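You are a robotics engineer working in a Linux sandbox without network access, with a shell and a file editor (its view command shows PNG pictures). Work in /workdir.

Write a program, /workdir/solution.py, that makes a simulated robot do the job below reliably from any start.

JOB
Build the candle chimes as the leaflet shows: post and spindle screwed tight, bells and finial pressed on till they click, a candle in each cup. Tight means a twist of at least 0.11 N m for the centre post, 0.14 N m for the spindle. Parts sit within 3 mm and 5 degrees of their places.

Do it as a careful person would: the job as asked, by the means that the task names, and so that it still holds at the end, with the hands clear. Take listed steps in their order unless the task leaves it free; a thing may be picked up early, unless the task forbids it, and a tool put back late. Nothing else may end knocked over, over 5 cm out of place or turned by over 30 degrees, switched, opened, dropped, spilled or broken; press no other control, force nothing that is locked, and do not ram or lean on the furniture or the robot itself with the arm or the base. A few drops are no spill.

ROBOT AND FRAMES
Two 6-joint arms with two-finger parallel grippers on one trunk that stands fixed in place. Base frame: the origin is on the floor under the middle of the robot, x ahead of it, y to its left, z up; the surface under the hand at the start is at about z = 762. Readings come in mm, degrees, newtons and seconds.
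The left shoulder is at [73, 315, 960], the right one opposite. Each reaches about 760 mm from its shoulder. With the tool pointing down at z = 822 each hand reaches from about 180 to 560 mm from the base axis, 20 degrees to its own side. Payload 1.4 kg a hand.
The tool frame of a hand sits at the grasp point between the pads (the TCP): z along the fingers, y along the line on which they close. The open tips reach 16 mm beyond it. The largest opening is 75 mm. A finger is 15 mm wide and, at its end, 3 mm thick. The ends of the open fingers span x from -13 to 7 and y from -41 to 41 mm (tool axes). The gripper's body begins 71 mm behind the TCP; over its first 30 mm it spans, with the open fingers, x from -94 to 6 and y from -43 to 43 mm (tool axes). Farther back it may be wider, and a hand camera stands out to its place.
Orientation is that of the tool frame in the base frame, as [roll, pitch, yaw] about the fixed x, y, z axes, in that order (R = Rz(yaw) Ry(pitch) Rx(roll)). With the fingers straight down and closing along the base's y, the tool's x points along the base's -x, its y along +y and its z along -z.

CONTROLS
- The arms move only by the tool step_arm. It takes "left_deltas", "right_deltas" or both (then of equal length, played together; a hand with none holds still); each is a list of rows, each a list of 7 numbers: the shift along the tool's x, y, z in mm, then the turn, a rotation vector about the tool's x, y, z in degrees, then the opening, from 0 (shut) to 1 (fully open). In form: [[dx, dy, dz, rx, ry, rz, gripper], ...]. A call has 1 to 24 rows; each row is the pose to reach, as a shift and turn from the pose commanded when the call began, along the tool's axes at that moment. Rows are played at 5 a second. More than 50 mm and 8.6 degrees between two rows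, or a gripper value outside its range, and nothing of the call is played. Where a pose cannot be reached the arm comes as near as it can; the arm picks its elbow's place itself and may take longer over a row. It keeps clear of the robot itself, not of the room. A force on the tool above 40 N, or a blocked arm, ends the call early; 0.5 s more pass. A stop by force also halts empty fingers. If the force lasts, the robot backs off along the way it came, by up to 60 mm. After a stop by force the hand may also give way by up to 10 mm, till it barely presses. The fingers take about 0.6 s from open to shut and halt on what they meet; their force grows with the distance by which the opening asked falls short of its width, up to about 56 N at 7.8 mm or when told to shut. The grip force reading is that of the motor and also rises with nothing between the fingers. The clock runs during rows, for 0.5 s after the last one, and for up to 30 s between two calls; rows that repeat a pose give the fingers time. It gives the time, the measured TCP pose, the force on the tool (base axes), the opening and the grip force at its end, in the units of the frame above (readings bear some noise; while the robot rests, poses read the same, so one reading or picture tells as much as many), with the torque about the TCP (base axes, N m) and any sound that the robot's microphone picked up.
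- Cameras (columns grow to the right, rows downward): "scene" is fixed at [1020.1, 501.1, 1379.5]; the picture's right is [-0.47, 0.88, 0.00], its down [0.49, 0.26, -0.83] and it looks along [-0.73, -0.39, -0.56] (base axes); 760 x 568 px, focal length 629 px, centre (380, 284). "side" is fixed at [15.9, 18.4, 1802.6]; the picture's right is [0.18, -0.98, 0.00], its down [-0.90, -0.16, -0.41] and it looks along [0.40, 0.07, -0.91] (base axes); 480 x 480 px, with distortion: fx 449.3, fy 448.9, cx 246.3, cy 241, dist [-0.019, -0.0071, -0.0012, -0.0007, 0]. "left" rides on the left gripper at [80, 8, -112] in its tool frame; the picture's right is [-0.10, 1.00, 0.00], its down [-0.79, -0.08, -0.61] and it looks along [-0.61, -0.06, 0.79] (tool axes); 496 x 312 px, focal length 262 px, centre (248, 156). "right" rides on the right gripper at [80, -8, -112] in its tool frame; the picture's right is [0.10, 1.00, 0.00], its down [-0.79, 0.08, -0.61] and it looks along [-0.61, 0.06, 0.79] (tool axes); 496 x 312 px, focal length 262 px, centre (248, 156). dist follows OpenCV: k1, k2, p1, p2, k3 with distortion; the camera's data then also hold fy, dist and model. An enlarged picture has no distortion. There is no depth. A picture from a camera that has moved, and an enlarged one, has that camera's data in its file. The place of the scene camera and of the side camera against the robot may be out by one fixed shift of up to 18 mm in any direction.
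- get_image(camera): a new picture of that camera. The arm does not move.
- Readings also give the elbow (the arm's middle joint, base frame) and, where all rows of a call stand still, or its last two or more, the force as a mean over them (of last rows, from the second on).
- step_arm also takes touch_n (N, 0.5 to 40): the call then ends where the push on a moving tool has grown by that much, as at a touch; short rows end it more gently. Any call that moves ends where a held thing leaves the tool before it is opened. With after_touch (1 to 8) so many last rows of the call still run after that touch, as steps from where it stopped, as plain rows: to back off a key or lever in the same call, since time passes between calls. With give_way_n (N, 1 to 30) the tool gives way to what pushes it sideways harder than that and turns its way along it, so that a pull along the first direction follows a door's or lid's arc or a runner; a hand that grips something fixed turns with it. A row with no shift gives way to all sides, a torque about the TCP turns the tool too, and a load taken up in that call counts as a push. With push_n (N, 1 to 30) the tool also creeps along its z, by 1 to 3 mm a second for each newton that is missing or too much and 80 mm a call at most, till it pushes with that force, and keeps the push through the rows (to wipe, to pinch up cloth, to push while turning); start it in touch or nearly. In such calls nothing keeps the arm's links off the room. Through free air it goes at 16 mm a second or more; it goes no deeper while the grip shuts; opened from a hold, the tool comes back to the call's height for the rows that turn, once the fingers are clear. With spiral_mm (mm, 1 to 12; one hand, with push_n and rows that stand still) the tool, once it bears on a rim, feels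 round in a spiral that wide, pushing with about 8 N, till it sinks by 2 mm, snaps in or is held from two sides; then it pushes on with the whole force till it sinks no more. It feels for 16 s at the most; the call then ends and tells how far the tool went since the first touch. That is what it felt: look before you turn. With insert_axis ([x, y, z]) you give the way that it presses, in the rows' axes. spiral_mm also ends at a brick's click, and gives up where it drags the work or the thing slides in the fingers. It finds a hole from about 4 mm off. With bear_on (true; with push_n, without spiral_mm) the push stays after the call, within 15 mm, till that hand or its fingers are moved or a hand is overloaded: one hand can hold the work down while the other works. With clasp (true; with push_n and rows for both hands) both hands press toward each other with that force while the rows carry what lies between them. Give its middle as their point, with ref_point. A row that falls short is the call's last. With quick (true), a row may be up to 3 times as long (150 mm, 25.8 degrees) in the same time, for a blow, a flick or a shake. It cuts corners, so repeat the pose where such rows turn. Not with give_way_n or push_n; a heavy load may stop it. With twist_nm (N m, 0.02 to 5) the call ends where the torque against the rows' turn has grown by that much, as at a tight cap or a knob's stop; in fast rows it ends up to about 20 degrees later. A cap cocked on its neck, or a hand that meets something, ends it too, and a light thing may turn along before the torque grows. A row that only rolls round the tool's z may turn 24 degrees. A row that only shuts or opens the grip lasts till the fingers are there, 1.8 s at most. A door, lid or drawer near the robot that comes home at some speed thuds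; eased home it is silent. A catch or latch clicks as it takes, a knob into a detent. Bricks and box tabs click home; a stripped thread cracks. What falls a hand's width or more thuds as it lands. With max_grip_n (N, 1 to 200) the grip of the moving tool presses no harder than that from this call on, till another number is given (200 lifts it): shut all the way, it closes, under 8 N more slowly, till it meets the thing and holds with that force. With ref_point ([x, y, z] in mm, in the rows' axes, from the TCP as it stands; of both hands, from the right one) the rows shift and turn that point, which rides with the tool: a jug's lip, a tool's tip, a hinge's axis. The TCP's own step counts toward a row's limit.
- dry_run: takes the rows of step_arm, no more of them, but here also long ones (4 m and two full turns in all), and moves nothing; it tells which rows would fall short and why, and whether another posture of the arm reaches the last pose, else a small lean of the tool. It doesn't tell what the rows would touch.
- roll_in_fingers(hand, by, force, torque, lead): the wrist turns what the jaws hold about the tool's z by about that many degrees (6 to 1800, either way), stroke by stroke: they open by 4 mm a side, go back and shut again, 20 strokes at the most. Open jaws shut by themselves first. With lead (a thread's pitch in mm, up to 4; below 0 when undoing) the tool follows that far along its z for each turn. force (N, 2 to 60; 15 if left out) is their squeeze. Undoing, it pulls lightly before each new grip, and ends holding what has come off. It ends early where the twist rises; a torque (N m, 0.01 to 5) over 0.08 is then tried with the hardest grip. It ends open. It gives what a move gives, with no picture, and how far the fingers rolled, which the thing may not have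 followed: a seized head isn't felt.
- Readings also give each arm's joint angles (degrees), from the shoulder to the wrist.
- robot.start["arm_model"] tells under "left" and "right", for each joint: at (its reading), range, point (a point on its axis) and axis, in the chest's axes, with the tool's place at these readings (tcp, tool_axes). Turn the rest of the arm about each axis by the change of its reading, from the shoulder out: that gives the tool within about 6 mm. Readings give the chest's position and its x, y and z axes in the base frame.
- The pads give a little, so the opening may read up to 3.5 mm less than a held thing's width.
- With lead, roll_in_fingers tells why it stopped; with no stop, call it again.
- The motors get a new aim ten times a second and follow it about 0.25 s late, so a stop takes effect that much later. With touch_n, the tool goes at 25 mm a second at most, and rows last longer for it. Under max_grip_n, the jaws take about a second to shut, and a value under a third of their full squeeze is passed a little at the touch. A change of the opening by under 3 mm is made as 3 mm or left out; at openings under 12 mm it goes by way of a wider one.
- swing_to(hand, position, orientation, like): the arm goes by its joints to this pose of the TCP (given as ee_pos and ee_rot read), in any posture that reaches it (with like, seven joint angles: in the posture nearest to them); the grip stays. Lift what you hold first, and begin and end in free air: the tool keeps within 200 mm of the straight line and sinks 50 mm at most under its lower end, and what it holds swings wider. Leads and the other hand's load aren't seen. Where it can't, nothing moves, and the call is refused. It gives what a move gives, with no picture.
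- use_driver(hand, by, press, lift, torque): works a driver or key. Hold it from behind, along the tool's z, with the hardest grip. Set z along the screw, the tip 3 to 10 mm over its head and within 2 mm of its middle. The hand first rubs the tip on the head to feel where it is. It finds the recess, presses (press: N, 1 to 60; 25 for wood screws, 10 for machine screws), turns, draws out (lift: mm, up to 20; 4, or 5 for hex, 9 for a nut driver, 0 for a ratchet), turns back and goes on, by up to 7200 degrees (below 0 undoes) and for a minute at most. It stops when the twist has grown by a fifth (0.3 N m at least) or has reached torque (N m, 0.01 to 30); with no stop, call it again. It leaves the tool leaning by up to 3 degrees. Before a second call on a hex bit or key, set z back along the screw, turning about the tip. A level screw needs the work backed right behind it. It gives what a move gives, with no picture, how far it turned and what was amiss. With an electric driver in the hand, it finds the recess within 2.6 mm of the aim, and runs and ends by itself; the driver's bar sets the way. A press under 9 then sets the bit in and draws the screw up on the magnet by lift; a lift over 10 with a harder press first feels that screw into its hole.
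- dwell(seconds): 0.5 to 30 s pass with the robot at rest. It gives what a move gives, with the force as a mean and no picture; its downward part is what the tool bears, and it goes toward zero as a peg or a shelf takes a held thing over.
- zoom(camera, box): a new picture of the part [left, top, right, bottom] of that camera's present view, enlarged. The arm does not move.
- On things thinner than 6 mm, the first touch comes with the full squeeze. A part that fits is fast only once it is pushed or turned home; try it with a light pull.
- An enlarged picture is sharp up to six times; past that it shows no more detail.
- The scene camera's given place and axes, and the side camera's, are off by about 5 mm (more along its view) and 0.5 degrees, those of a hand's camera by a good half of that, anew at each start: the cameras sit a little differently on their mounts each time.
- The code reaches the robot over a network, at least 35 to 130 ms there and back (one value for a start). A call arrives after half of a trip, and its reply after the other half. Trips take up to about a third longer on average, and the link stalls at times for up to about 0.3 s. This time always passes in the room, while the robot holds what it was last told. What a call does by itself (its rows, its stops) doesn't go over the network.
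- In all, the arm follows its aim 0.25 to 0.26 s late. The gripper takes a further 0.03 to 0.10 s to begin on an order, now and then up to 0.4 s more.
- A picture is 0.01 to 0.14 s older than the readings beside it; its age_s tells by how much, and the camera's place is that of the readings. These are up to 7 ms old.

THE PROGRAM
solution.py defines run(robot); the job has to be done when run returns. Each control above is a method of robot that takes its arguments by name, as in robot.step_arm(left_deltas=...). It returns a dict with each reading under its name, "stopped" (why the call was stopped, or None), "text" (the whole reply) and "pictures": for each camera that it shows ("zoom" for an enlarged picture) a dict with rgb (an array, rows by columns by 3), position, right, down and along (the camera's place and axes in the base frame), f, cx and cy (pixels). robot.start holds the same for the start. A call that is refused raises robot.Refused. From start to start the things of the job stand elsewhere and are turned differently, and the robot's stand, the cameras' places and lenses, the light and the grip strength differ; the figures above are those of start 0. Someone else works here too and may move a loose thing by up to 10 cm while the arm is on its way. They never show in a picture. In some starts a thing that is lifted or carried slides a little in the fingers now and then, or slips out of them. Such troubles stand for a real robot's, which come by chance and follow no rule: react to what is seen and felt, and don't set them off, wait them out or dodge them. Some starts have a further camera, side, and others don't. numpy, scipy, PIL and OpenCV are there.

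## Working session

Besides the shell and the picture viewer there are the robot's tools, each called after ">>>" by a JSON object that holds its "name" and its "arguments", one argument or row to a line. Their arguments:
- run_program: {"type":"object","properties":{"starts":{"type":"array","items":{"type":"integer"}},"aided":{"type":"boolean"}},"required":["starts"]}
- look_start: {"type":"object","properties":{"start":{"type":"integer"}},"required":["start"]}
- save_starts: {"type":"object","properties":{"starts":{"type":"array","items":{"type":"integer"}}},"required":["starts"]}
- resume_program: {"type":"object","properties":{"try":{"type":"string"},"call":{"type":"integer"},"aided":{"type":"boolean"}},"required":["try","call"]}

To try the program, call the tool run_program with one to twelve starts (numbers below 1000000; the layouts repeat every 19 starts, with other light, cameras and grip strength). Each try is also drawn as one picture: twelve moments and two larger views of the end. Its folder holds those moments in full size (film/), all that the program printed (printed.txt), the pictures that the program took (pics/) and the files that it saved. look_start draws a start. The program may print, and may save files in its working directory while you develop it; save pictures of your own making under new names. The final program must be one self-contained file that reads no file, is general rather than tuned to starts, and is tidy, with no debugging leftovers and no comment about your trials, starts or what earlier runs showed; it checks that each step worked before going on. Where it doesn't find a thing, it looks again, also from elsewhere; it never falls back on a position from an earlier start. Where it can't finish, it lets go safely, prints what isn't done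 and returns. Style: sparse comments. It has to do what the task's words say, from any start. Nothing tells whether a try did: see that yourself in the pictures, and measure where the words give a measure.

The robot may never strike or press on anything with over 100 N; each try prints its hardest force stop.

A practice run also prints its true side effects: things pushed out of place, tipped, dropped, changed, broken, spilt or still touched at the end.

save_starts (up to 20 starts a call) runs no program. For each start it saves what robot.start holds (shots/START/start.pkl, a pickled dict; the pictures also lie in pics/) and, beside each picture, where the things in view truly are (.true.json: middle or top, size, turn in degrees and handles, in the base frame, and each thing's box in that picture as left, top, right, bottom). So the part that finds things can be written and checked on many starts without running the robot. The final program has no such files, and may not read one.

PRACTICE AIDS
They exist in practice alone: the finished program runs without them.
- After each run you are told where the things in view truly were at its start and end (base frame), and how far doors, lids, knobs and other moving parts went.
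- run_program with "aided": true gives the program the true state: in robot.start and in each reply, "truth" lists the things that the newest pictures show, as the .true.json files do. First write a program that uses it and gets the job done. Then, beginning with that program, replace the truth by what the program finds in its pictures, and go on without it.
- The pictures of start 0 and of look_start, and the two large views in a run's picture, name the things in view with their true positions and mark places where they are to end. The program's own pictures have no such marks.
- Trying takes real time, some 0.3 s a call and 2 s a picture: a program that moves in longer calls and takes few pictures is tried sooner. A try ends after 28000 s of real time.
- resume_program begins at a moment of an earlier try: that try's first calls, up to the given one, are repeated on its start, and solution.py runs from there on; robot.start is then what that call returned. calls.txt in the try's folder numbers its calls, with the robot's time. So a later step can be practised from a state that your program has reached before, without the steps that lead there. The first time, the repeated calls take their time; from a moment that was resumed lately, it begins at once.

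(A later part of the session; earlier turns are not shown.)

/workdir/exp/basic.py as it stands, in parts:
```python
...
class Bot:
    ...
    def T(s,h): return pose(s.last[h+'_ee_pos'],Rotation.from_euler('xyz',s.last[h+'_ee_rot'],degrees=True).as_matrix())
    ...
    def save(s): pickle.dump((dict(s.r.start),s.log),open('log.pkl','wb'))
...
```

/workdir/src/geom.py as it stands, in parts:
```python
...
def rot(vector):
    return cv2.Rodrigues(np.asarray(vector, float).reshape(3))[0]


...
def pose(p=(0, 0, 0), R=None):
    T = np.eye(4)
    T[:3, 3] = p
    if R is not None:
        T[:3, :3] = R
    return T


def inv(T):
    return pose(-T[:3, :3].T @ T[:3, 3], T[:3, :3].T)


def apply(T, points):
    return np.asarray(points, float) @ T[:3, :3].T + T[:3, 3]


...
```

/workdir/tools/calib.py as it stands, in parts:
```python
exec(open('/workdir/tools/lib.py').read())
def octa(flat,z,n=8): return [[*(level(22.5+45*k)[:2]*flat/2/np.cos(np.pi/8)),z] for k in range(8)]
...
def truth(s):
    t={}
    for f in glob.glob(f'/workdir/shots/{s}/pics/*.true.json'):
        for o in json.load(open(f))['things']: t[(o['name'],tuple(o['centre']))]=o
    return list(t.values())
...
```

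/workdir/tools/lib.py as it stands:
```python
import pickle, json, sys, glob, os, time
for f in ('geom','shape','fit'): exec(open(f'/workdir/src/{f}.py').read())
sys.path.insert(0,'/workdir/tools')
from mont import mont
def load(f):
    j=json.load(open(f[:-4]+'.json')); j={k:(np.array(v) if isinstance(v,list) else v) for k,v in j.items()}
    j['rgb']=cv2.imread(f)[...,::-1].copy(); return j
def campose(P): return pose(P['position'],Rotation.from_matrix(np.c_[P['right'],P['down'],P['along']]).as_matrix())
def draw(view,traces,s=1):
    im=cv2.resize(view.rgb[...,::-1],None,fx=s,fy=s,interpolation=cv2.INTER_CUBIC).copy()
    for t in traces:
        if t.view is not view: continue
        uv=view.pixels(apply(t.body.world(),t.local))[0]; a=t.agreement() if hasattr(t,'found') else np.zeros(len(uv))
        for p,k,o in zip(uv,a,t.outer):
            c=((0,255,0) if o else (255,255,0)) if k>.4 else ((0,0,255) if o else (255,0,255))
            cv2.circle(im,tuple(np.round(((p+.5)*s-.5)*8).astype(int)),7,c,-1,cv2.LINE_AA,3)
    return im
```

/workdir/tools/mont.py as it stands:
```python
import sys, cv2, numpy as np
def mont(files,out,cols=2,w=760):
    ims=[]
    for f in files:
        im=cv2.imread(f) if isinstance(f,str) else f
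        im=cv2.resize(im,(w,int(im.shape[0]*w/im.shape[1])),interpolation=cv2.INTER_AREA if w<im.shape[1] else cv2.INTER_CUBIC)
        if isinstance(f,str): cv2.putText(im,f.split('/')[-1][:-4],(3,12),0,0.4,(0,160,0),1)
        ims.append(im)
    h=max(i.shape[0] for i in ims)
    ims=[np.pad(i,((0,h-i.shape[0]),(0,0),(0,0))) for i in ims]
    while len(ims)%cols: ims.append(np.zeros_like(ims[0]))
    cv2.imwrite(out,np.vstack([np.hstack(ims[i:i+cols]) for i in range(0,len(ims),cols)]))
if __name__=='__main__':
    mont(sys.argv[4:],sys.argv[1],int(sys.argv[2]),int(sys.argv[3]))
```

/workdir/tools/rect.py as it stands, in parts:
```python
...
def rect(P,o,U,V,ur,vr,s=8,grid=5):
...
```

View /workdir/start0/pics/000_scene.png

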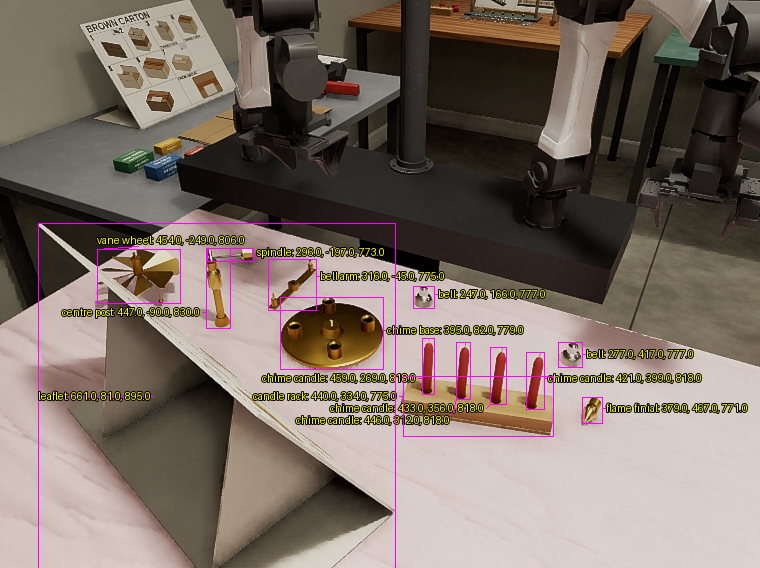

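View /tmp/m.png

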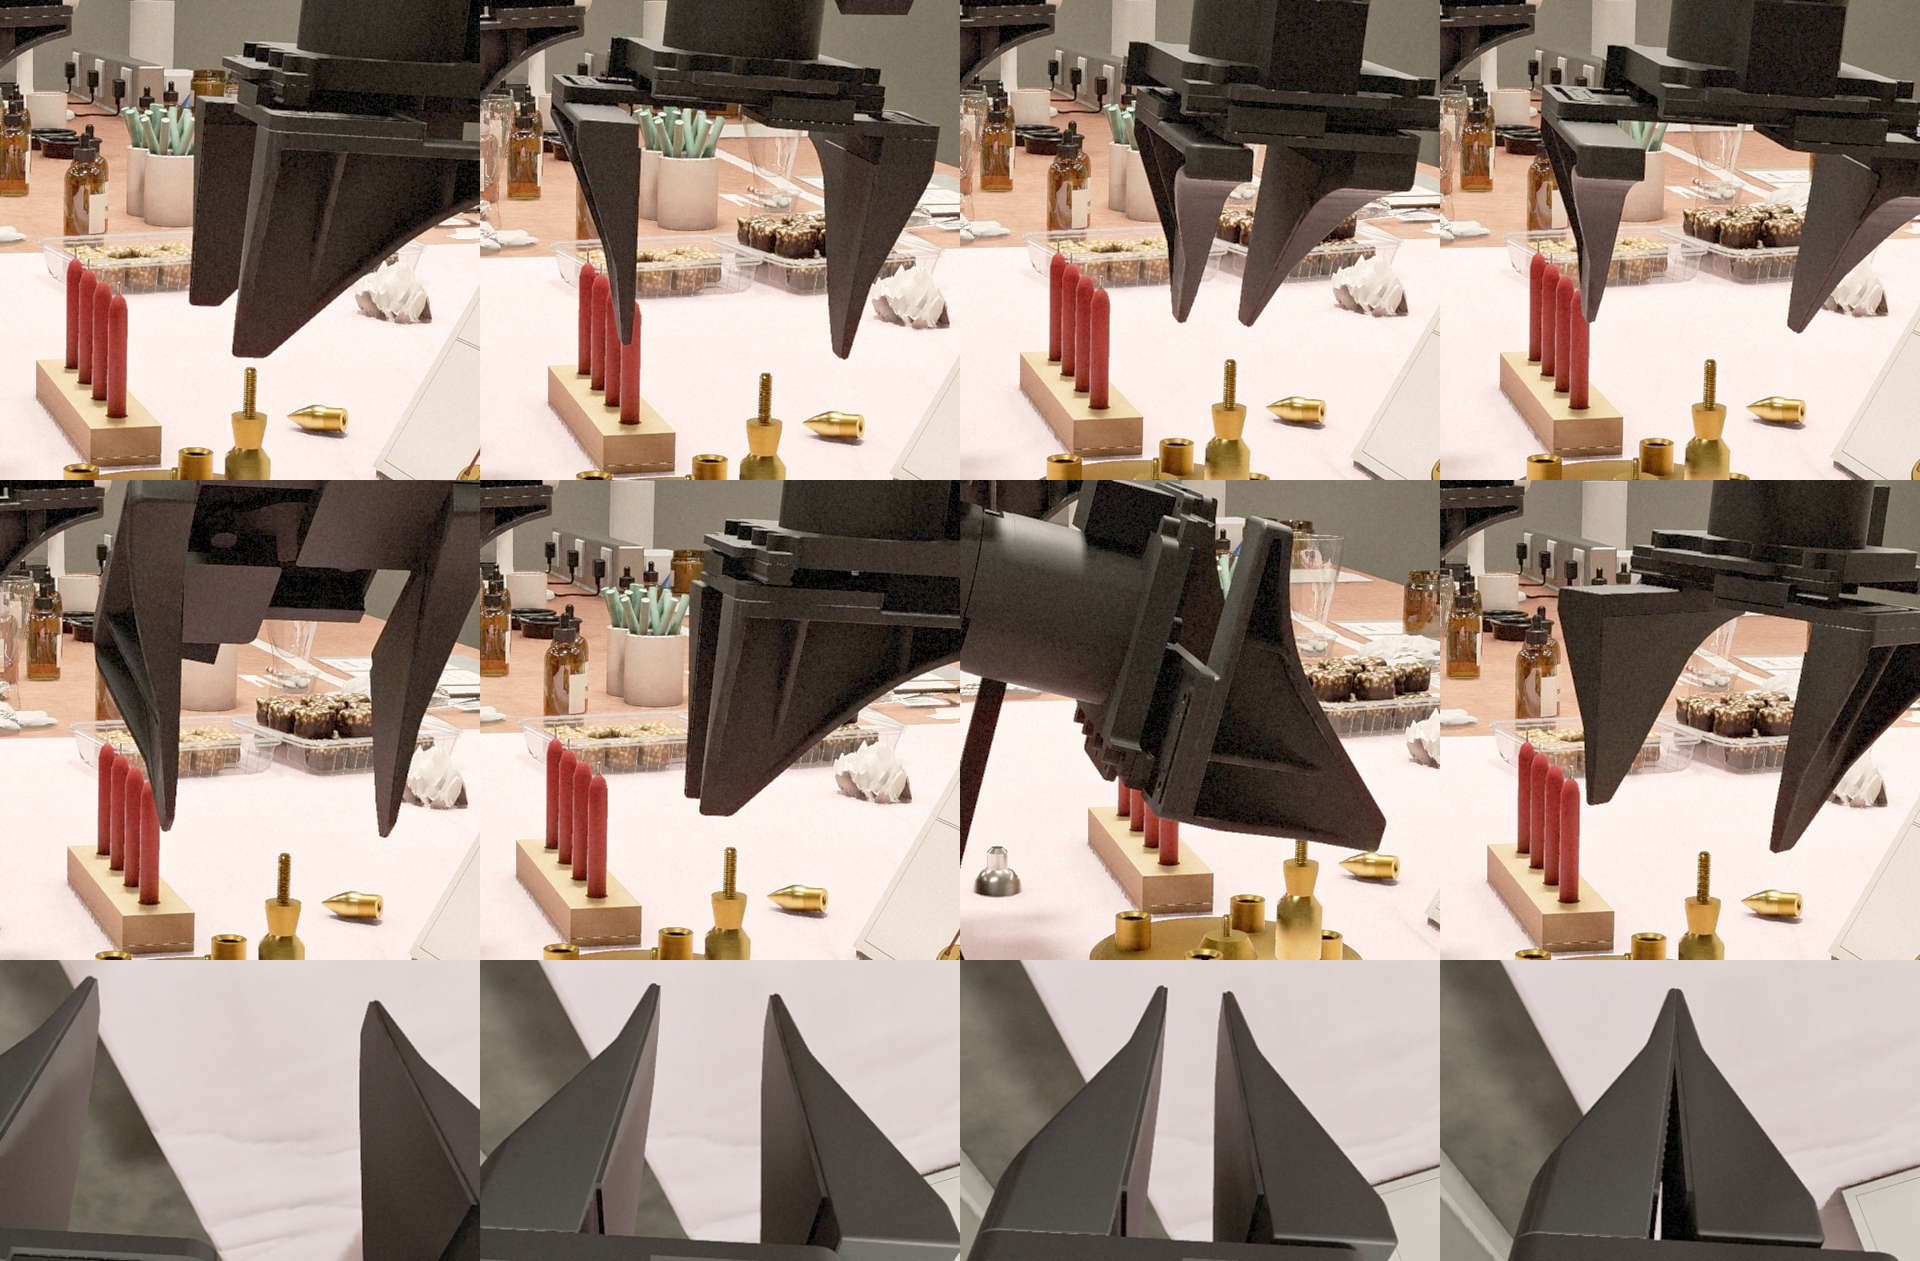

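```bash
cd /workdir; python3 - <<'E'
import pickle,json
s=pickle.load(open('shots/0/start.pkl','rb'))
print(s.keys())
print(json.dumps(s['arm_model'],default=str)[:3000])
print(s['text'][:1500])
E
cat shots/0/pics/*scene*.true.json | head -c 4000
```

```text
dict_keys(['stopped', 'text', 'time_s', 'left_ee_pos', 'left_ee_rot', 'left_contact_force', 'left_wrist_torque', 'left_opening', 'left_gripper_force', 'left_joint angles', 'left_elbow', 'right_ee_pos', 'right_ee_rot', 'right_contact_force', 'right_wrist_torque', 'right_opening', 'right_gripper_force', 'right_joint angles', 'right_elbow', 'chest position', 'chest axes', 'pictures', 'arm_model'])
{"left": {"at": [-49.59, 2.71, 0.0, 101.99, 75.2, 90.8, -49.46], "range": [[-148.0, 173.0], [-88.0, 118.0], [0.0, 0.0], [2.0, 175.0], [-88.0, 88.0], [2.0, 178.0], [-118.0, 118.0]], "point": [[60.0, 300.0, -40.9], [73.0, 315.2, 0.0], [73.0, 315.2, 0.0], [81.1, 324.7, 263.7], [244.6, 516.8, 259.6], [270.3, 547.0, 185.6], [244.3, 517.2, 150.3]], "axis": [[0.0, 0.0, -1.0], [-0.7614, 0.6483, 0.0], [0.0, 0.0, 0.0], [-0.7614, 0.6483, 0.0], [-0.7614, 0.6483, 0.0], [0.6483, 0.7614, 0.0017], [0.0095, -0.0103, 0.9999]], "slides": [false, false, false, false, false, false, false], "tcp": [199.1, 518.5, 19.7], "tool_axes": [[-1.0, -0.0023, 0.0095], [-0.0022, 0.9999, 0.0103], [-0.0095, 0.0103, -0.9999]]}, "right": {"at": [47.69, 24.29, 0.0, 75.11, 80.24, 89.69, 47.5], "range": [[-148.0, 173.0], [-88.0, 118.0], [0.0, 0.0], [2.0, 175.0], [-88.0, 88.0], [2.0, 178.0], [-118.0, 118.0]], "point": [[60.0, -300.0, -40.9], [73.4, -285.2, 0.0], [73.4, -285.2, 0.0], [146.5, -204.9, 240.6], [315.8, -18.9, 259.8], [342.8, 10.6, 186.1], [316.2, -18.3, 150.5]], "axis": [[0.0, 0.0, 1.0], [-0.7395, 0.6732, 0.0], [0.0, 0.0, 0.0], [-0.7395, 0.6732, 0.0], [-0.7395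, 0.6732, 0.0], [-0.6731, -0.7395, -0.0064], [0.0002, 0.0084, -1.0]], "slides": [false, false, false, false, false, false, false], "tcp": [272.2, -17.3, 19.5], "tool_axes": [[-1.0, -0.0033, -0.0003], [-0.0033, 1.0, 0.0084], [0.0002, 0.0084, -1.0]]}}
time_s: 0.0
left_ee_pos: [199.2, 518.3, 979.8]
left_ee_rot: [179.4, -0.5, -179.9]
left_contact_force: [0.3, -0.5, -0.1]
left_wrist_torque: [0.0, -0.01, 0.0]
left_opening: 75.1
left_gripper_force: 0.0
left_joint angles: [-49.6, 2.7, 0.0, 102.0, 75.2, 90.8, -49.5]
left_elbow: [80.9, 324.8, 1224.0]
right_ee_pos: [272.2, -17.3, 979.6]
right_ee_rot: [179.5, 0.0, -179.8]
right_contact_force: [0.4, -0.2, -0.1]
right_wrist_torque: [0.01, 0.0, 0.04]
right_opening: 75.1
right_gripper_force: 0.1
right_joint angles: [47.7, 24.3, 0.0, 75.1, 80.2, 89.7, 47.5]
right_elbow: [145.7, -205.0, 1200.8]
chest position: [-0.0, -0.0, 960.1]
chest axes: [[1.0, -0.0002, 0.0], [0.0002, 1.0, 0.0], [0.0, 0.0, 1.0]]
{"time_s": 0.0, "things": [{"name": "chime base", "centre": [395.0, 82.0, 779.0], "size": [156.0, 156.0, 34.0], "yaw": 172.0, "tilt": 0, "foot_top_z": [762.0, 796.0], "box": [280, 297, 383, 369]}, {"name": "chime candle", "centre": [421.0, 399.0, 818.0], "size": [13.0, 13.0, 100.0], "yaw": -74.0, "tilt": 0, "foot_top_z": [768.0, 868.0], "box": [526, 352, 544, 409]}, {"name": "chime candle", "centre": [433.0, 356.0, 818.0], "size": [13.0, 13.0, 100.0], "yaw": -74.0, "tilt": 0, "foot_top_z": [768.0, 868.0], "box": [490, 347, 506, 404]}, {"name": "chime candle", "centre": [446.0, 312.0, 818.0], "size": [13.0, 13.0, 100.0], "yaw": -74.0, "tilt": 0, "foot_top_z": [768.0, 868.0], "box": [456, 342, 470, 399]}, {"name": "chime candle", "centre": [459.0, 269.0, 818.0], "size": [13.0, 13.0, 100.0], "yaw": -74.0, "tilt": 0, "foot_top_z": [768.0, 868.0],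 "box": [422, 338, 434, 394]}, {"name": "bell arm", "centre": [316.0, -45.0, 775.0], "size": [132.0, 18.0, 26.0], "yaw": 3.0, "tilt": 0, "foot_top_z": [762.0, 788.0], "box": [268, 259, 316, 310]}, {"name": "vane wheel", "centre": [454.0, -249.0, 806.0], "size": [128.0, 130.0, 88.0], "yaw": 93.0, "tilt": 0, "foot_top_z": [762.0, 850.0], "box": [97, 249, 180, 303]}, {"name": "centre post", "centre": [447.0, -90.0, 830.0], "size": [24.0, 24.0, 137.0], "yaw": -113.0, "tilt": 0, "foot_top_z": [762.0, 899.0], "box": [206, 248, 230, 328]}, {"name": "spindle", "centre": [296.0, -197.0, 773.0], "size": [22.0, 22.0, 80.0], "yaw": -92.0, "tilt": 90, "foot_top_z": [762.0, 784.0], "box": [207, 248, 253, 261]}, {"name": "bell", "centre": [277.0, 417.0, 777.0], "size": [34.0, 34.0, 30.0], "yaw": 88.0, "tilt": 0, "foot_top_z": [762.0, 792.0], "box": [558, 342, 582, 367]}, {"name": "bell", "centre": [247.0, 166.0, 777.0], "size": [34.0, 34.0, 30.0], "yaw": 32.0, "tilt": 0, "foot_top_z": [762.0, 792.0], "box": [413, 286, 434, 308]}, {"name": "flame finial", "centre": [379.0, 467.0, 771.0], "size": [19.0, 19.0, 41.0], "yaw": -7.0, "tilt": 95, "foot_top_z": [760.0, 782.0], "box": [582, 397, 602, 423]}, {"name": "candle rack", "centre": [440.0, 334.0, 775.0], "size": [190.0, 47.0, 26.0], "yaw": -74.0, "tilt": 0, "foot_top_z": [762.0, 788.0], "box": [403, 376, 553, 436]}, {"name": "leaflet", "centre": [661.0, 81.0, 895.0], "size": [420.0, 193.0, 265.0], "yaw": -107.0, "tilt": 0, "foot_top_z": [762.0, 1027.0], "box": [38, 223, 395, 568]}]}
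```

```bash
cd /workdir; export OMP_NUM_THREADS=1 OPENBLAS_NUM_THREADS=1; cat > tools/fing.py <<'E'
exec(open('/workdir/tools/lib.py').read())
def ee(r,h): return pose(r[h+'_ee_pos'],Rotation.from_euler('xyz',r[h+'_ee_rot'],degrees=True).as_matrix())
st,log=pickle.load(open('/workdir/runs/005_start10/log.pkl','rb'))
L={}
for e in log:
    if e[0]=='pic': L.setdefault(e[2],e)
# stations along z: front x, back x, thickness at the front, thickness at the back, inner gap
Z=[16,0,-12,-28,-42,-57]
P0=np.array([[6,-5,2.5,2.5,0],[5,-21,5,5,0],[4,-35,9,7,0],[3,-60,17,11,0.5],[2,-112,24,16,1],[1,-115,28,18,1]],float)
def hulls(P,g):
    H=[]
    for s in(1,-1):
        st=[np.array([[f,s*(g/2+i),z],[f,s*(g/2+t),z],[b,s*(g/2+i),z],[b,s*(g/2+u),z]]) for (f,b,t,u,i),z in zip(P,Z)]
        H+=[np.vstack(st[k:k+2]) for k in range(len(Z)-1)]
    return H
def proj(Pic,C,pts):
    p=apply(inv(C),pts); return p[:,:2]/p[:,2:]*Pic['f']+[Pic['cx']-.5,Pic['cy']-.5]
def render(Pic,C,H):
    m=np.zeros(Pic['rgb'].shape[:2],'u1')
    for h in H:
        cv2.fillConvexPoly(m,cv2.convexHull(np.round(proj(Pic,C,h)*16).astype(np.int32)),255,cv2.LINE_8,4)
    return m
D=[]
for tag,e in L.items():
    if tag[:2]=='f ' or tag[:4]=='own ':
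        Pic=dict(e[4]); T=ee(e[5],'right')
        if tag[0]=='f': Pic['position']=Pic['position']+np.array([-11,-9.5,-6])
        D.append([tag,Pic,inv(T)@campose(Pic),e[5]['right_opening']])
def show(P,D,out,cols=5,w=384):
    ims=[]
    for tag,Pic,C,g in D:
        im=np.ascontiguousarray((255*(Pic['rgb'][...,::-1]/255)**.6).astype('u1'))
        for h in hulls(P,g): cv2.polylines(im,[cv2.convexHull(np.round(proj(Pic,C,h)*16).astype(np.int32))],True,(0,255,0),1,cv2.LINE_AA,4)
        cv2.putText(im,tag,(5,470 if tag[0]=='f' else 300),0,.6,(255,0,0),2); ims.append(im)
    mont(ims,out,cols,w)
if __name__=='__main__':
    from scipy.optimize import least_squares
    from scipy.ndimage import distance_transform_edt as edt, map_coordinates
    # signed distance to the dark region
    for d in D:
        rgb=d[1]['rgb'].astype(float); dark=(rgb.max(2)<(95 if d[0][0]=='f' else 125))&(rgb[...,0]-rgb[...,1]<25)
        dark=cv2.morphologyEx(dark.astype('u1'),cv2.MORPH_OPEN,np.ones((3,3),'u1'))>0
        d.append(edt(~dark)-edt(dark)+np.where(dark,.5,-.5))
    def outline(P,d):
        tag,Pic,C,g,_=d; H=hulls(P,g); m=render(Pic,C,H); inner=cv2.erode(m,np.ones((3,3),'u1')); R=[]
        for k,h in enumerate(H):
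            if k%5>=4 and tag[0]=='f': continue
            uv=proj(Pic,C,h); idx=cv2.convexHull(uv.astype(np.float32),returnPoints=False)[:,0]
            for a,b in zip(idx,np.roll(idx,1)):
                n=int(np.linalg.norm(uv[a]-uv[b])/5)+1
                for t in (np.arange(n)+.5)/n:
                    p=np.round(uv[a]*(1-t)+uv[b]*t).astype(int)
                    if 2<p[0]<m.shape[1]-3 and 2<p[1]<m.shape[0]-(3 if tag[0]=='f' else 40) and not inner[p[1]-1:p[1]+2,p[0]-1:p[0]+2].all(): R.append((k,a,b,t))
        return np.array(R)
    P=P0.copy(); X=np.zeros((len(D),6))
    own=[i for i,d in enumerate(D) if d[0][0]=='o']
    def cam(i,X): j=own[0] if i in own else i; return pose(X[j,:3],rot(X[j,3:]/100))@D0[i]
    D0=[d[2].copy() for d in D]
    for it in range(6):
        O=[outline(P,d) for d in D]
        def res(x):
            p=x[:P0.size].reshape(P0.shape); X=x[P0.size:].reshape(-1,6); r=[(p-P0).ravel()/np.tile([4,8,5,5,1],6)*.7,((X-X[:0].sum())/[5,5,5,4,4,4]).ravel()*.7,[(p[0,0]-6.5)*2]]
            for i,(d,o) in enumerate(zip(D,O)):
                H=np.array(hulls(p,d[3])); k,a,b=o[:,:3].astype(int).T; t=o[:,3:]
                uv=proj(d[1],cam(i,X),H[k,a]*(1-t)+H[k,b]*t)
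                s=map_coordinates(d[4],uv.T[::-1],order=1,mode='nearest')/3.3
                sc=[4,3,2,1.2,.8,.6][it]; r.append(np.tanh(s/sc/2)*2*np.sqrt(sc)*.5)
            return np.concatenate(r)
        x=least_squares(res,np.r_[P.ravel(),X.ravel()],diff_step=None,x_scale=1,max_nfev=8,jac=lambda x:(lambda r0:np.array([(res(x+np.eye(len(x))[k]*.1)-r0)/.1 for k in range(len(x))]).T)(res(x))).x
        P=x[:P0.size].reshape(P0.shape); X=x[P0.size:].reshape(-1,6)
        for i,d in enumerate(D): d[2]=cam(i,X)
    print(np.round(P,1)); print(np.round(X,1))
    np.save('/workdir/fing.npy',P)
    show(P,[d[:4] for d in D if d[0] in('f 0 0 1','f 90 0 1','f -90 0 0.3','f -90 0 1','f 0 80 1','f 45 0 1','f 0 40 1','f -45 0 0.3','own 1','own 0.4','own 0.2','own 0')],'/tmp/m.png',4,480)
E
time python3 tools/fing.py
```

```text
[[ 7.20e+00  1.50e+00  2.90e+00  7.00e-01  1.10e+00]
 [ 1.18e+01 -1.44e+01  3.40e+00  6.10e+00 -1.00e-01]
 [ 1.04e+01 -2.76e+01  5.30e+00  8.80e+00  1.00e+00]
 [ 9.80e+00 -4.16e+01  1.03e+01  1.74e+01  1.00e+00]
 [ 9.70e+00 -6.52e+01  1.57e+01  2.11e+01  3.70e+00]
 [-6.80e+00 -1.15e+02  3.76e+01  1.80e+01  1.00e+00]]
[[  4.8   1.7  -0.2   2.5  -1.2  -3.7]
 [ -2.    3.   -2.5   3.1  -1.   -1.9]
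 [ -4.   -2.2  -6.3  11.2   2.8  -6.4]
 [  4.7   2.    0.1   0.1  -3.8   1.5]
 [  7.5   3.    0.6   0.7  -2.1  -5.1]
 [  8.4   0.5   0.1   1.8  -5.4  -2.5]
 [  7.1  -1.3   0.5  -3.6  -2.7  -5.9]
 [  9.   -0.3 -10.1  -1.5  -1.4  -1.3]
 [  3.9   3.8  -6.5  -2.2  -2.4  -4. ]
 [ -4.1   5.8  -8.8   1.5  -2.2  -4. ]
 [ 17.9   3.    1.1   4.5  -2.2   4.3]
 [ -3.9   1.4   0.2   0.4   5.7   1.2]
 [  0.    0.    0.    0.    0.    0. ]
 [  0.    0.    0.    0.    0.    0. ]
 [  0.    0.    0.    0.    0.    0. ]
 [  0.    0.    0.    0.    0.    0. ]]
real	0m19.776s
user	0m18.466s
sys	0m0.354s
```

View /tmp/m.png

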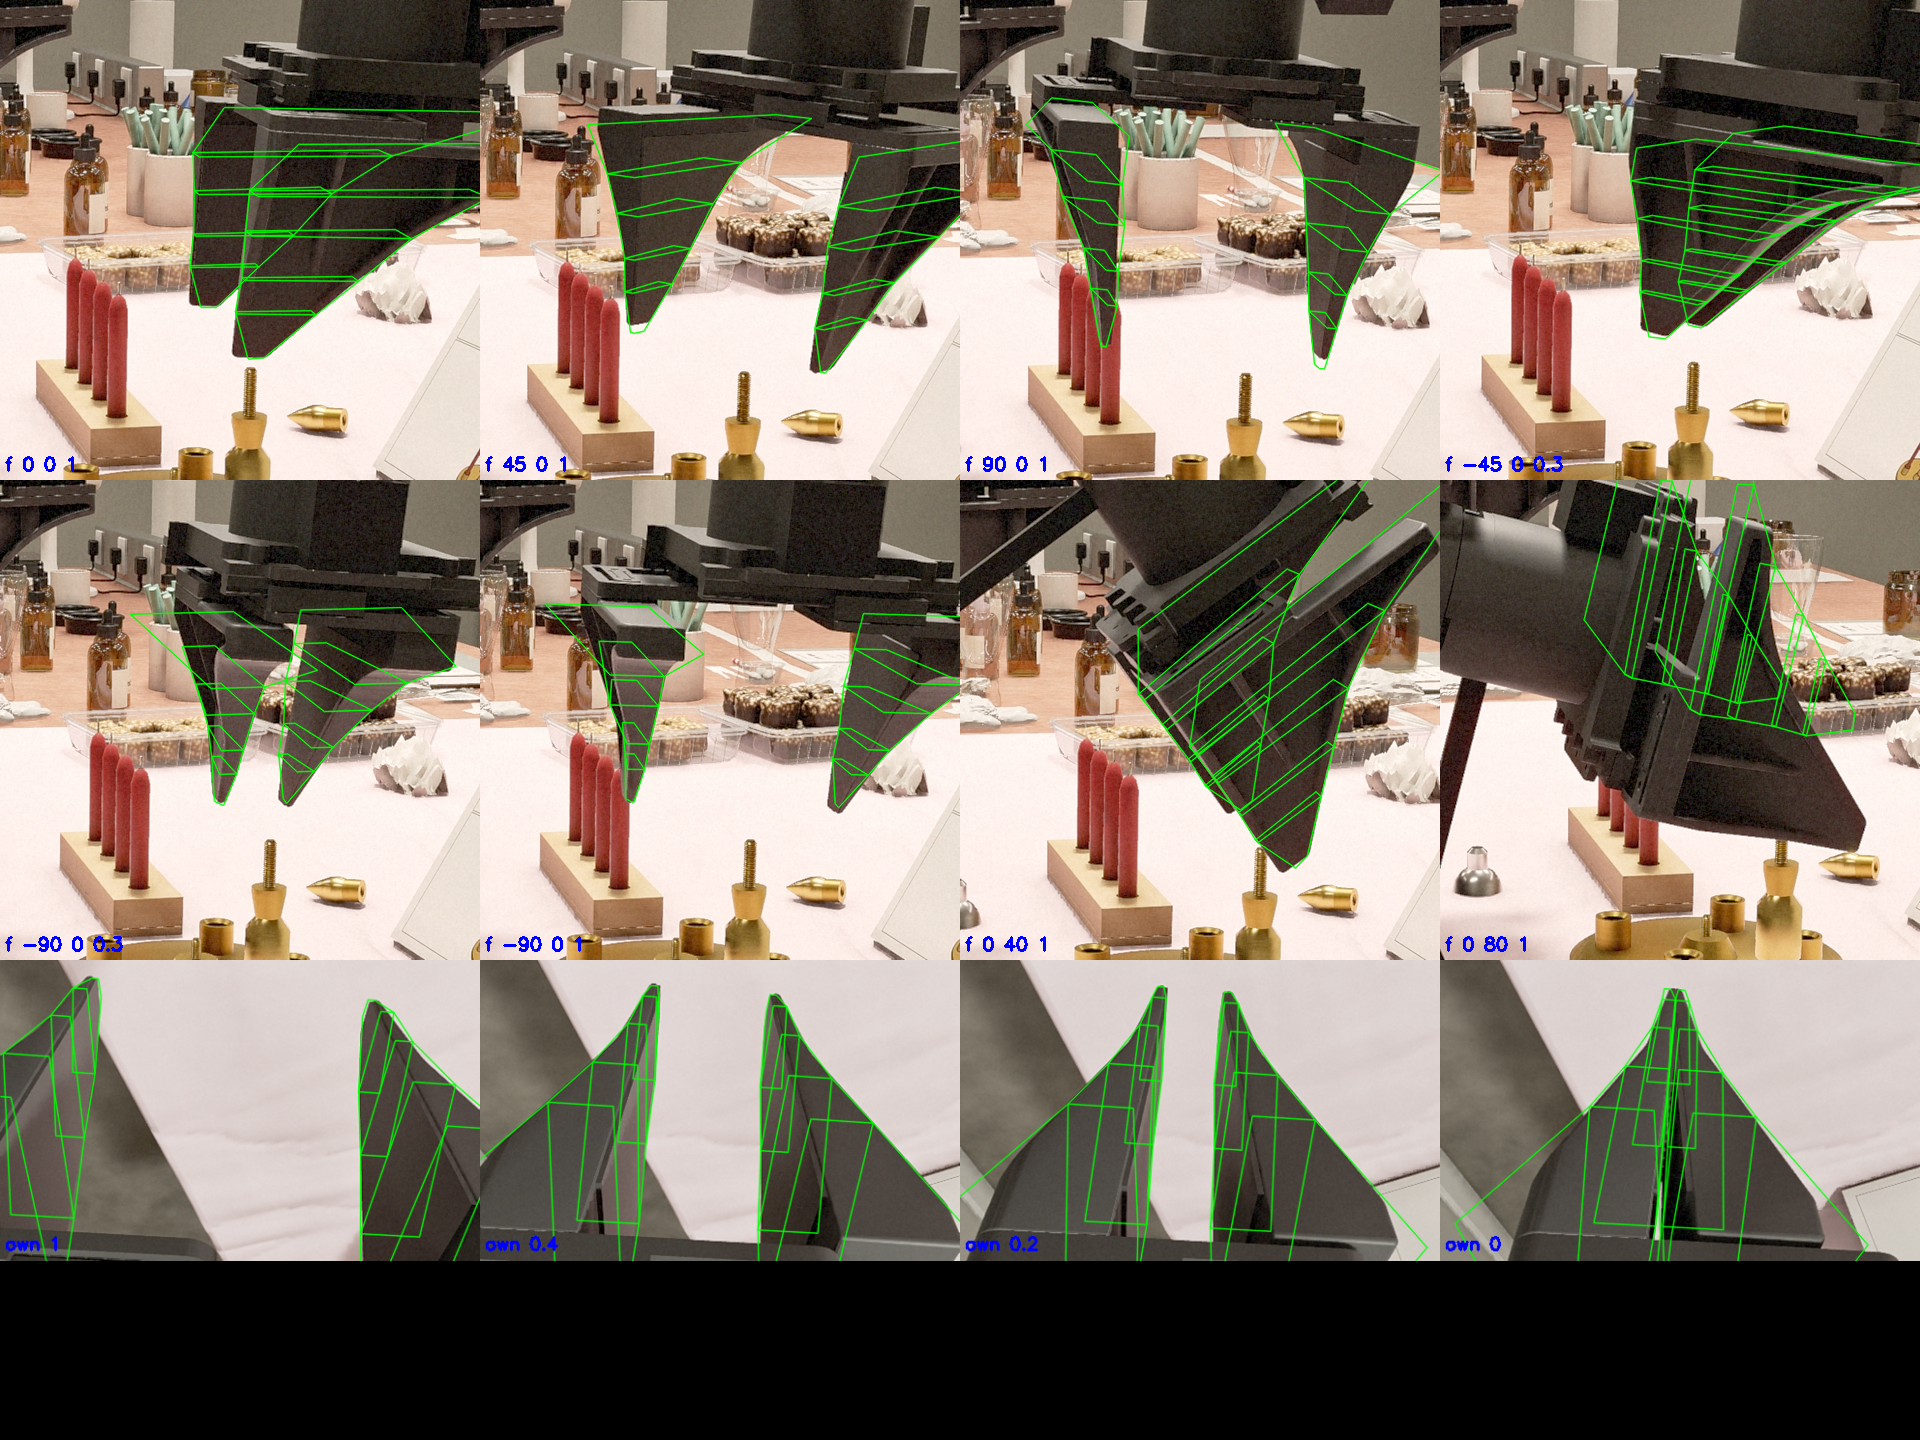

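```bash
cd /workdir; export OMP_NUM_THREADS=1 OPENBLAS_NUM_THREADS=1; cat tools/rect.py; cat > /tmp/g2.py <<'E'
import sys; sys.argv=['x']
exec(open('/workdir/tools/fing.py').read().split("if __name__")[0])
from rect import rect
ims=[]
for tag in('f 0 0 1','f 0 40 1','f 0 80 1'):
    e=L[tag]; T=ee(e[5],'right'); P=dict(e[4]); P['position']=P['position']+[-11,-9.5,-6]; P['rgb']=(255*(P['rgb']/255)**.55).astype('u1')
    c=apply(inv(T),P['position']); print(tag,c,e[5]['right_ee_rot'],e[5]['right_opening'])
    ims.append(rect(P,apply(T,[0,np.sign(c[1])*40,0]),T[:3,0],-T[:3,2],(-110,50),(-40,110),4,grid=10))
a=np.hstack(ims)
o=[]
for t in('own 0.4','own 0'):
    im=cv2.resize((255*(L[t][4]['rgb'][...,::-1]/255)**.55).astype('u1'),None,fx=1.935,fy=1.935,interpolation=cv2.INTER_CUBIC); o.append(im); print(t,L[t][5]['right_opening'],L[t][4]['f'])
o=np.hstack(o); W=max(a.shape[1],o.shape[1])
cv2.imwrite('/tmp/m.png',np.vstack([np.pad(x,((0,0),(0,W-x.shape[1]),(0,0))) for x in(a,o)]))
E
python3 /tmp/g2.py
```

```text
import json, numpy as np, cv2, pickle, sys
def load(f):
    j=json.load(open(f[:-4]+'.json')); j={k:(np.array(v) if isinstance(v,list) else v) for k,v in j.items()}
    j['rgb']=cv2.imread(f)[...,::-1].copy(); return j
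def rect(P,o,U,V,ur,vr,s=8,grid=5):
    us=np.arange(ur[0],ur[1],1/s); vs=np.arange(vr[1],vr[0],-1/s)
    X=o+us[None,:,None]*U+vs[:,None,None]*V-P['position']
    z=X@P['along']; u=P['cx']+P['f']*(X@P['right'])/z; v=P['cy']+P['f']*(X@P['down'])/z
    im=cv2.remap(P['rgb'],u.astype('f4')-.5,v.astype('f4')-.5,cv2.INTER_CUBIC)[...,::-1].copy()
    im=(255*(im/255.)**0.7).astype('u1')
    g=im.copy()
    for a in range(int(np.ceil(ur[0]/grid))*grid,int(ur[1]),grid):
        x=int((a-ur[0])*s); cv2.line(g,(x,0),(x,im.shape[0]),(255,80,0),1)
    for a in range(int(np.ceil(vr[0]/grid))*grid,int(vr[1]),grid):
        y=int((vr[1]-a)*s); cv2.line(g,(0,y),(im.shape[1],y),(255,80,0),1)
    im=cv2.addWeighted(im,.7,g,.3,0)
    for a in range(int(np.ceil(ur[0]/10))*10,int(ur[1]),10): cv2.putText(im,str(a),(int((a-ur[0])*s),10),0,.35,(0,90,0))
    for a in range(int(np.ceil(vr[0]/10))*10,int(vr[1]),10): cv2.putText(im,str(a),(0,int((vr[1]-a)*s)),0,.35,(0,90,0))
    return im
def upright(P,o,ur,vr,s=8):
    d=np.array(o)-P['position']; d[2]=0; d/=np.linalg.norm(d)
    return rect(P,np.array(o,float),np.cross(d,[0,0,1]),np.array([0,0,1.]),ur,vr,s)
f 0 0 1 [ 156.27241823 -581.87989333 -114.96339001] [-179.8, 0.4, 179.9] 75.0
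f 0 40 1 [  48.54409556 -582.48225525 -193.34131247] [179.9, 40.4, -179.9] 75.0
f 0 80 1 [ -87.6580525  -581.51759506 -177.37697842] [179.1, 79.9, 179.1] 75.0
own 0.4 30.0 523.2
own 0 0.0 523.2
```

View /tmp/m.png

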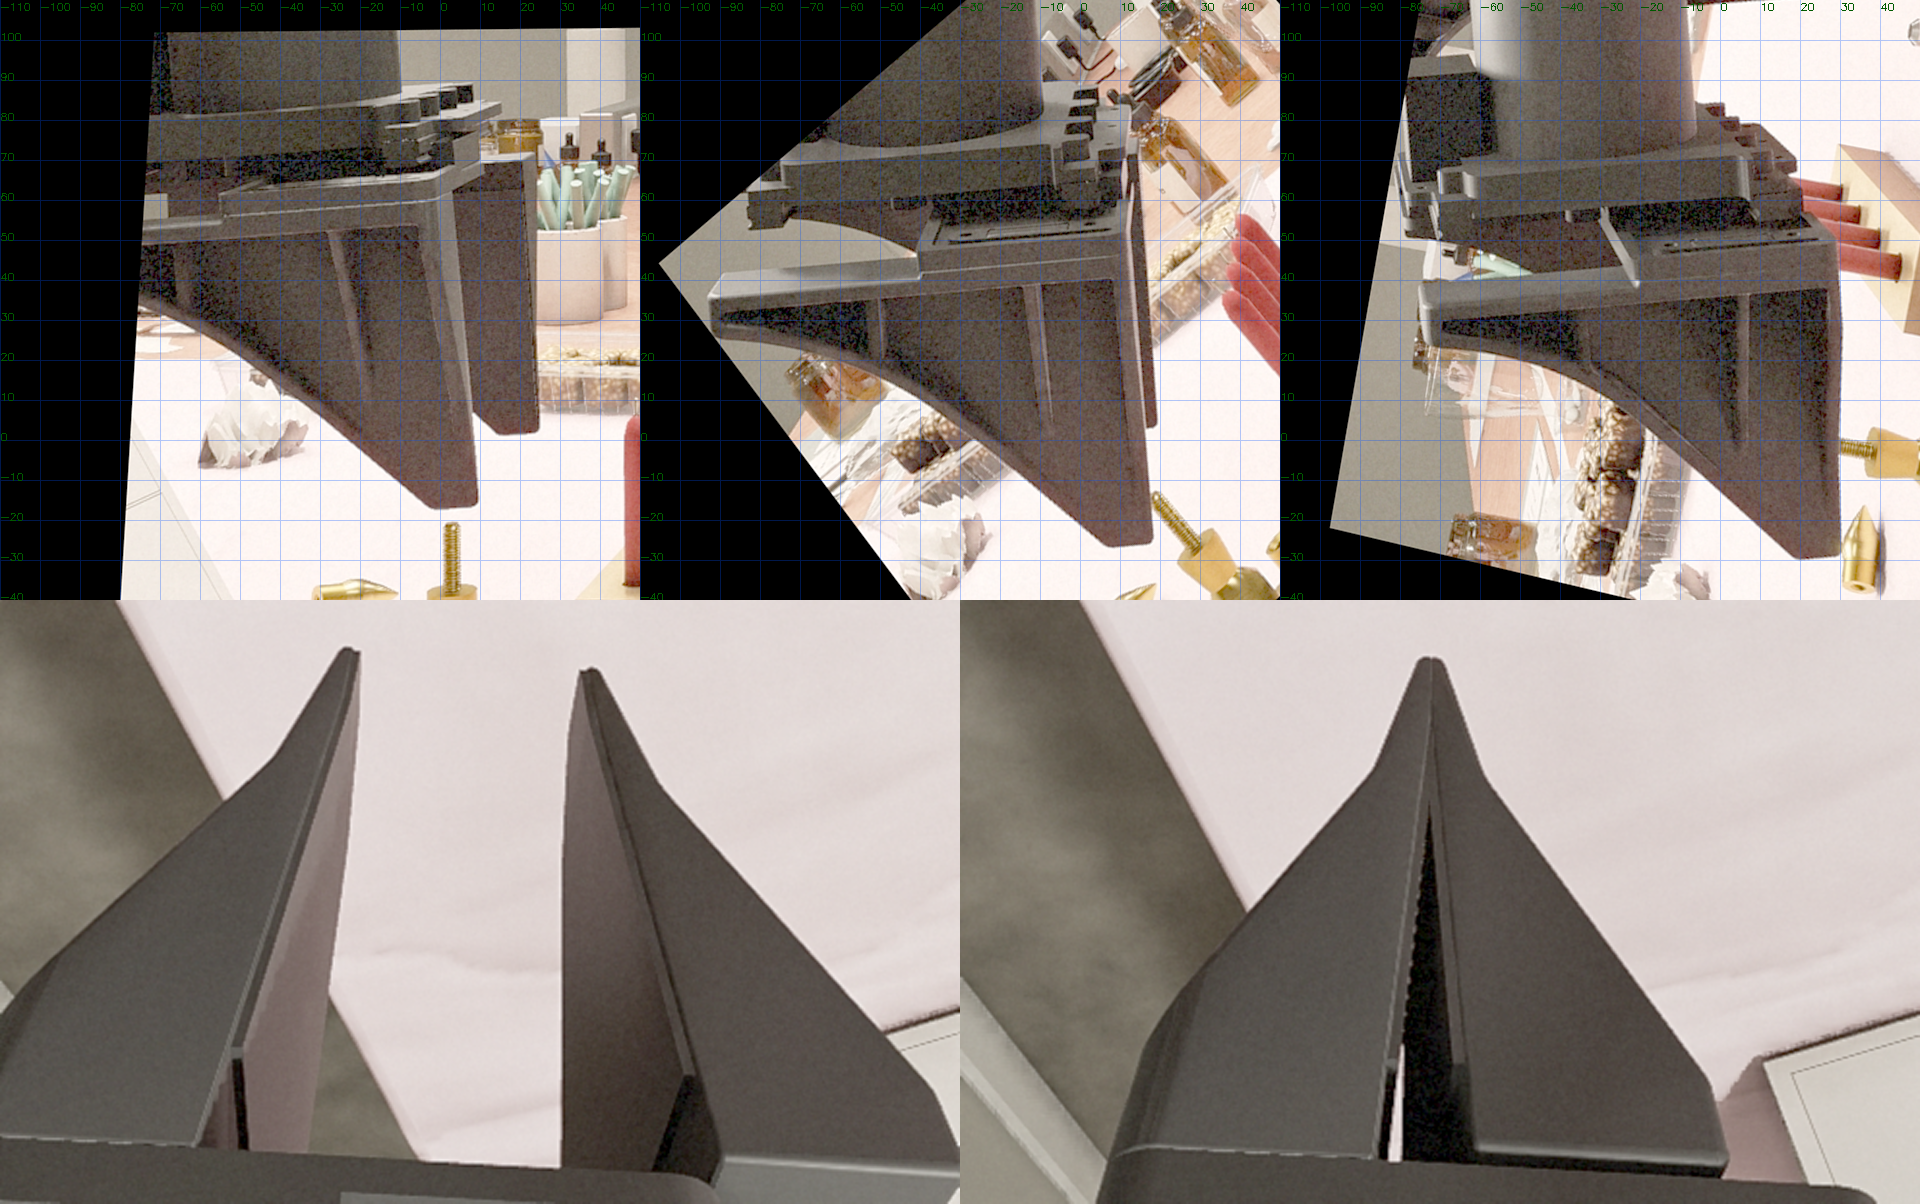

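```bash
cd /workdir; export OMP_NUM_THREADS=1 OPENBLAS_NUM_THREADS=1; cat > /tmp/g3.py <<'E'
exec(open('/workdir/tools/fing.py').read().split("if __name__")[0])
from scipy.optimize import least_squares
d=[x for x in D if x[0]=='own 0.4'][0]; Pic,C=d[1],d[2]
print(np.round(C,3))
F={'tipo':[(30,-1,341,650),(30,1,598,670),(0,-1,1419,659),(0,1,1444,660)],
'tipi':[(30,-1,360,652),(30,1,581,671)],
'kink':[(30,-1,274,758),(30,1,660,785),(0,-1,1374,768),(0,1,1487,780)],
'root':[(30,1,933,1088),(0,1,1710,1083),(0,-1,1148,1040)],
'pad':[(30,-1,243,1047),(30,1,682,1075),(0,-1,1398,1060),(0,1,1452,1063)],
'topi':[(30,1,722,1158),(0,1,1478,1146),(0,-1,1372,1157),(30,-1,195,1145)],
}
def res(x):
    c=pose(C[:3,3]+x[:3],rot(x[3:6]/57.3)@C[:3,:3]); r=[x[:3]/2.5,x[3:6]/.3]
    for k,(n,o) in enumerate(F.items()):
        p=x[6+3*k:9+3*k]
        for g,s,u,v in o:
            uv=(np.array([u%960,v-600])+.5)/1.935-.5
            r.append(proj(Pic,c,np.array([[p[0],s*(g/2+p[1]),p[2]]]))[0]-uv)
    r.append((x[6:9:2]-[6.5,16])*2); r.append([x[10]*3])
    return np.concatenate(r)
x=least_squares(res,np.r_[np.zeros(6),6,2,16,6,0,16,6,6,-10,6,25,-50,6,1,-45,6,3,-60]).x
print(np.round(x[:6],2)); print(dict(zip(F,np.round(x[6:].reshape(-1,3),1).tolist()))); print(np.round(res(x),1))
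E
python3 /tmp/g3.py
python3 - <<'E'
exec(open('/workdir/tools/calib.py').read())
for s in range(19):
    t={}
    for o in truth(s): t.setdefault(o['name'],[]).append(o)
    b=np.array(t['chime base'][0]['centre'][:2]); d=lambda p,y:int(np.hypot(p[0]-60,p[1]-y))
    f=lambda n:' '.join('%d/%d'%(d(o['centre'],300),d(o['centre'],-300)) for o in t.get(n,[]))
    c=[d(o['centre'],300) for o in t['chime candle']]
    print(s,'base',f('chime base'),'post',f('centre post'),'arm',f('bell arm'),'sp',f('spindle'),'wh',f('vane wheel'),'bell',f('bell'),'fin',f('flame finial'),'cand',min(c),max(c))
E
```

```text
[[ 9.60000e-02 -7.87000e-01 -6.09000e-01  8.08530e+01]
 [ 9.95000e-01  7.60000e-02  6.00000e-02 -6.78000e+00]
 [-1.00000e-03 -6.12000e-01  7.91000e-01 -1.11617e+02]
 [ 0.00000e+00  0.00000e+00  0.00000e+00  1.00000e+00]]
[-6.92  2.17  6.16  0.13 -0.11  0.37]
{'tipo': [6.8, 2.1, 15.8], 'tipi': [7.3, -0.1, 14.4], 'kink': [9.7, 6.2, -14.8], 'root': [12.9, 21.1, -56.6], 'pad': [10.4, 2.2, -54.7], 'topi': [10.7, 3.8, -63.0]}
[-2.8  0.9  2.5  0.4 -0.4  1.2  1.3 -0.2 -1.6 -0.1 -2.1 -0.2  0.7  0.5
 -0.6  0.3 -0.3 -0.3  0.5  0.1  0.4  1.1 -0.5  0.3 -0.3 -1.5  1.2  0.4
 -2.9 -2.9 -1.9  2.2  0.8  0.7  0.2 -0.4  0.2 -0.1  0.9  0.   0.9  4.1
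  0.1  4.5 -0.3 -4.2  2.1 -4.   0.6 -0.5 -0.3]
0 base 399/508 post 549/440 arm 429/361 sp 550/257 wh 675/397 bell 246/749 230/502 fin 360/830 cand 374 400
1 base 439/467 post 584/479 arm 541/331 sp 361/325 wh 751/388 bell 274/408 375/589 fin 492/840 cand 439 451
2 base 371/411 post 477/346 arm 522/171 sp 504/500 wh 616/332 bell 315/755 468/901 fin 232/727 cand 231 263
3 base 394/438 post 501/340 arm 485/193 sp 298/571 wh 585/266 bell 500/822 259/756 fin 207/541 cand 323 343
4 base 358/414 post 601/465 arm 521/241 sp 523/475 wh 646/213 bell 310/613 483/557 fin 214/513 cand 393 425
5 base 424/490 post 617/499 arm 518/375 sp 681/527 wh 655/343 bell 339/630 354/826 fin 535/822 cand 420 429
6 base 361/502 post 497/439 arm 565/266 sp 441/310 wh 607/407 bell 231/688 304/752 fin 280/633 cand 447 466
7 base 472/411 post 658/453 arm 602/543 sp 547/300 wh 730/401 bell 391/702 366/543 fin 331/689 cand 517 540
8 base 413/523 post 442/340 arm 547/248 sp 354/353 wh 609/427 bell 353/852 310/613 fin 256/799 cand 418 434
9 base 468/427 post 624/528 arm 548/302 sp 549/571 wh 714/394 bell 367/572 351/627 fin 254/739 cand 457 505
10 base 472/487 post 595/386 arm 563/282 sp 435/267 wh 661/247 bell 281/557 228/456 fin 525/712 cand 363 395
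11 base 335/441 post 448/291 arm 559/153 sp 367/276 wh 616/279 bell 199/527 165/666 fin 394/692 cand 320 329
12 base 479/450 post 670/473 arm 503/281 sp 729/413 wh 661/258 bell 293/523 512/692 fin 178/685 cand 349 389
13 base 461/471 post 558/380 arm 384/352 sp 584/231 wh 703/380 bell 297/580 500/728 fin 397/867 cand 376 390
14 base 450/462 post 645/532 arm 533/281 sp 623/429 wh 699/317 bell 366/631 274/716 fin 234/610 cand 461 525
15 base 432/436 post 577/401 arm 643/238 sp 564/316 wh 704/421 bell 389/598 250/580 fin 311/612 cand 442 480
16 base 480/512 post 625/483 arm 538/269 sp 318/548 wh 684/403 bell 220/549 373/790 fin 424/657 cand 451 465
17 base 494/575 post 600/527 arm 466/333 sp 538/429 wh 664/404 bell 273/642 311/539 fin 350/791 cand 521 582
18 base 422/501 post 560/427 arm 374/305 sp 513/333 wh 611/251 bell 539/793 228/528 fin 276/471 cand 330 349
```

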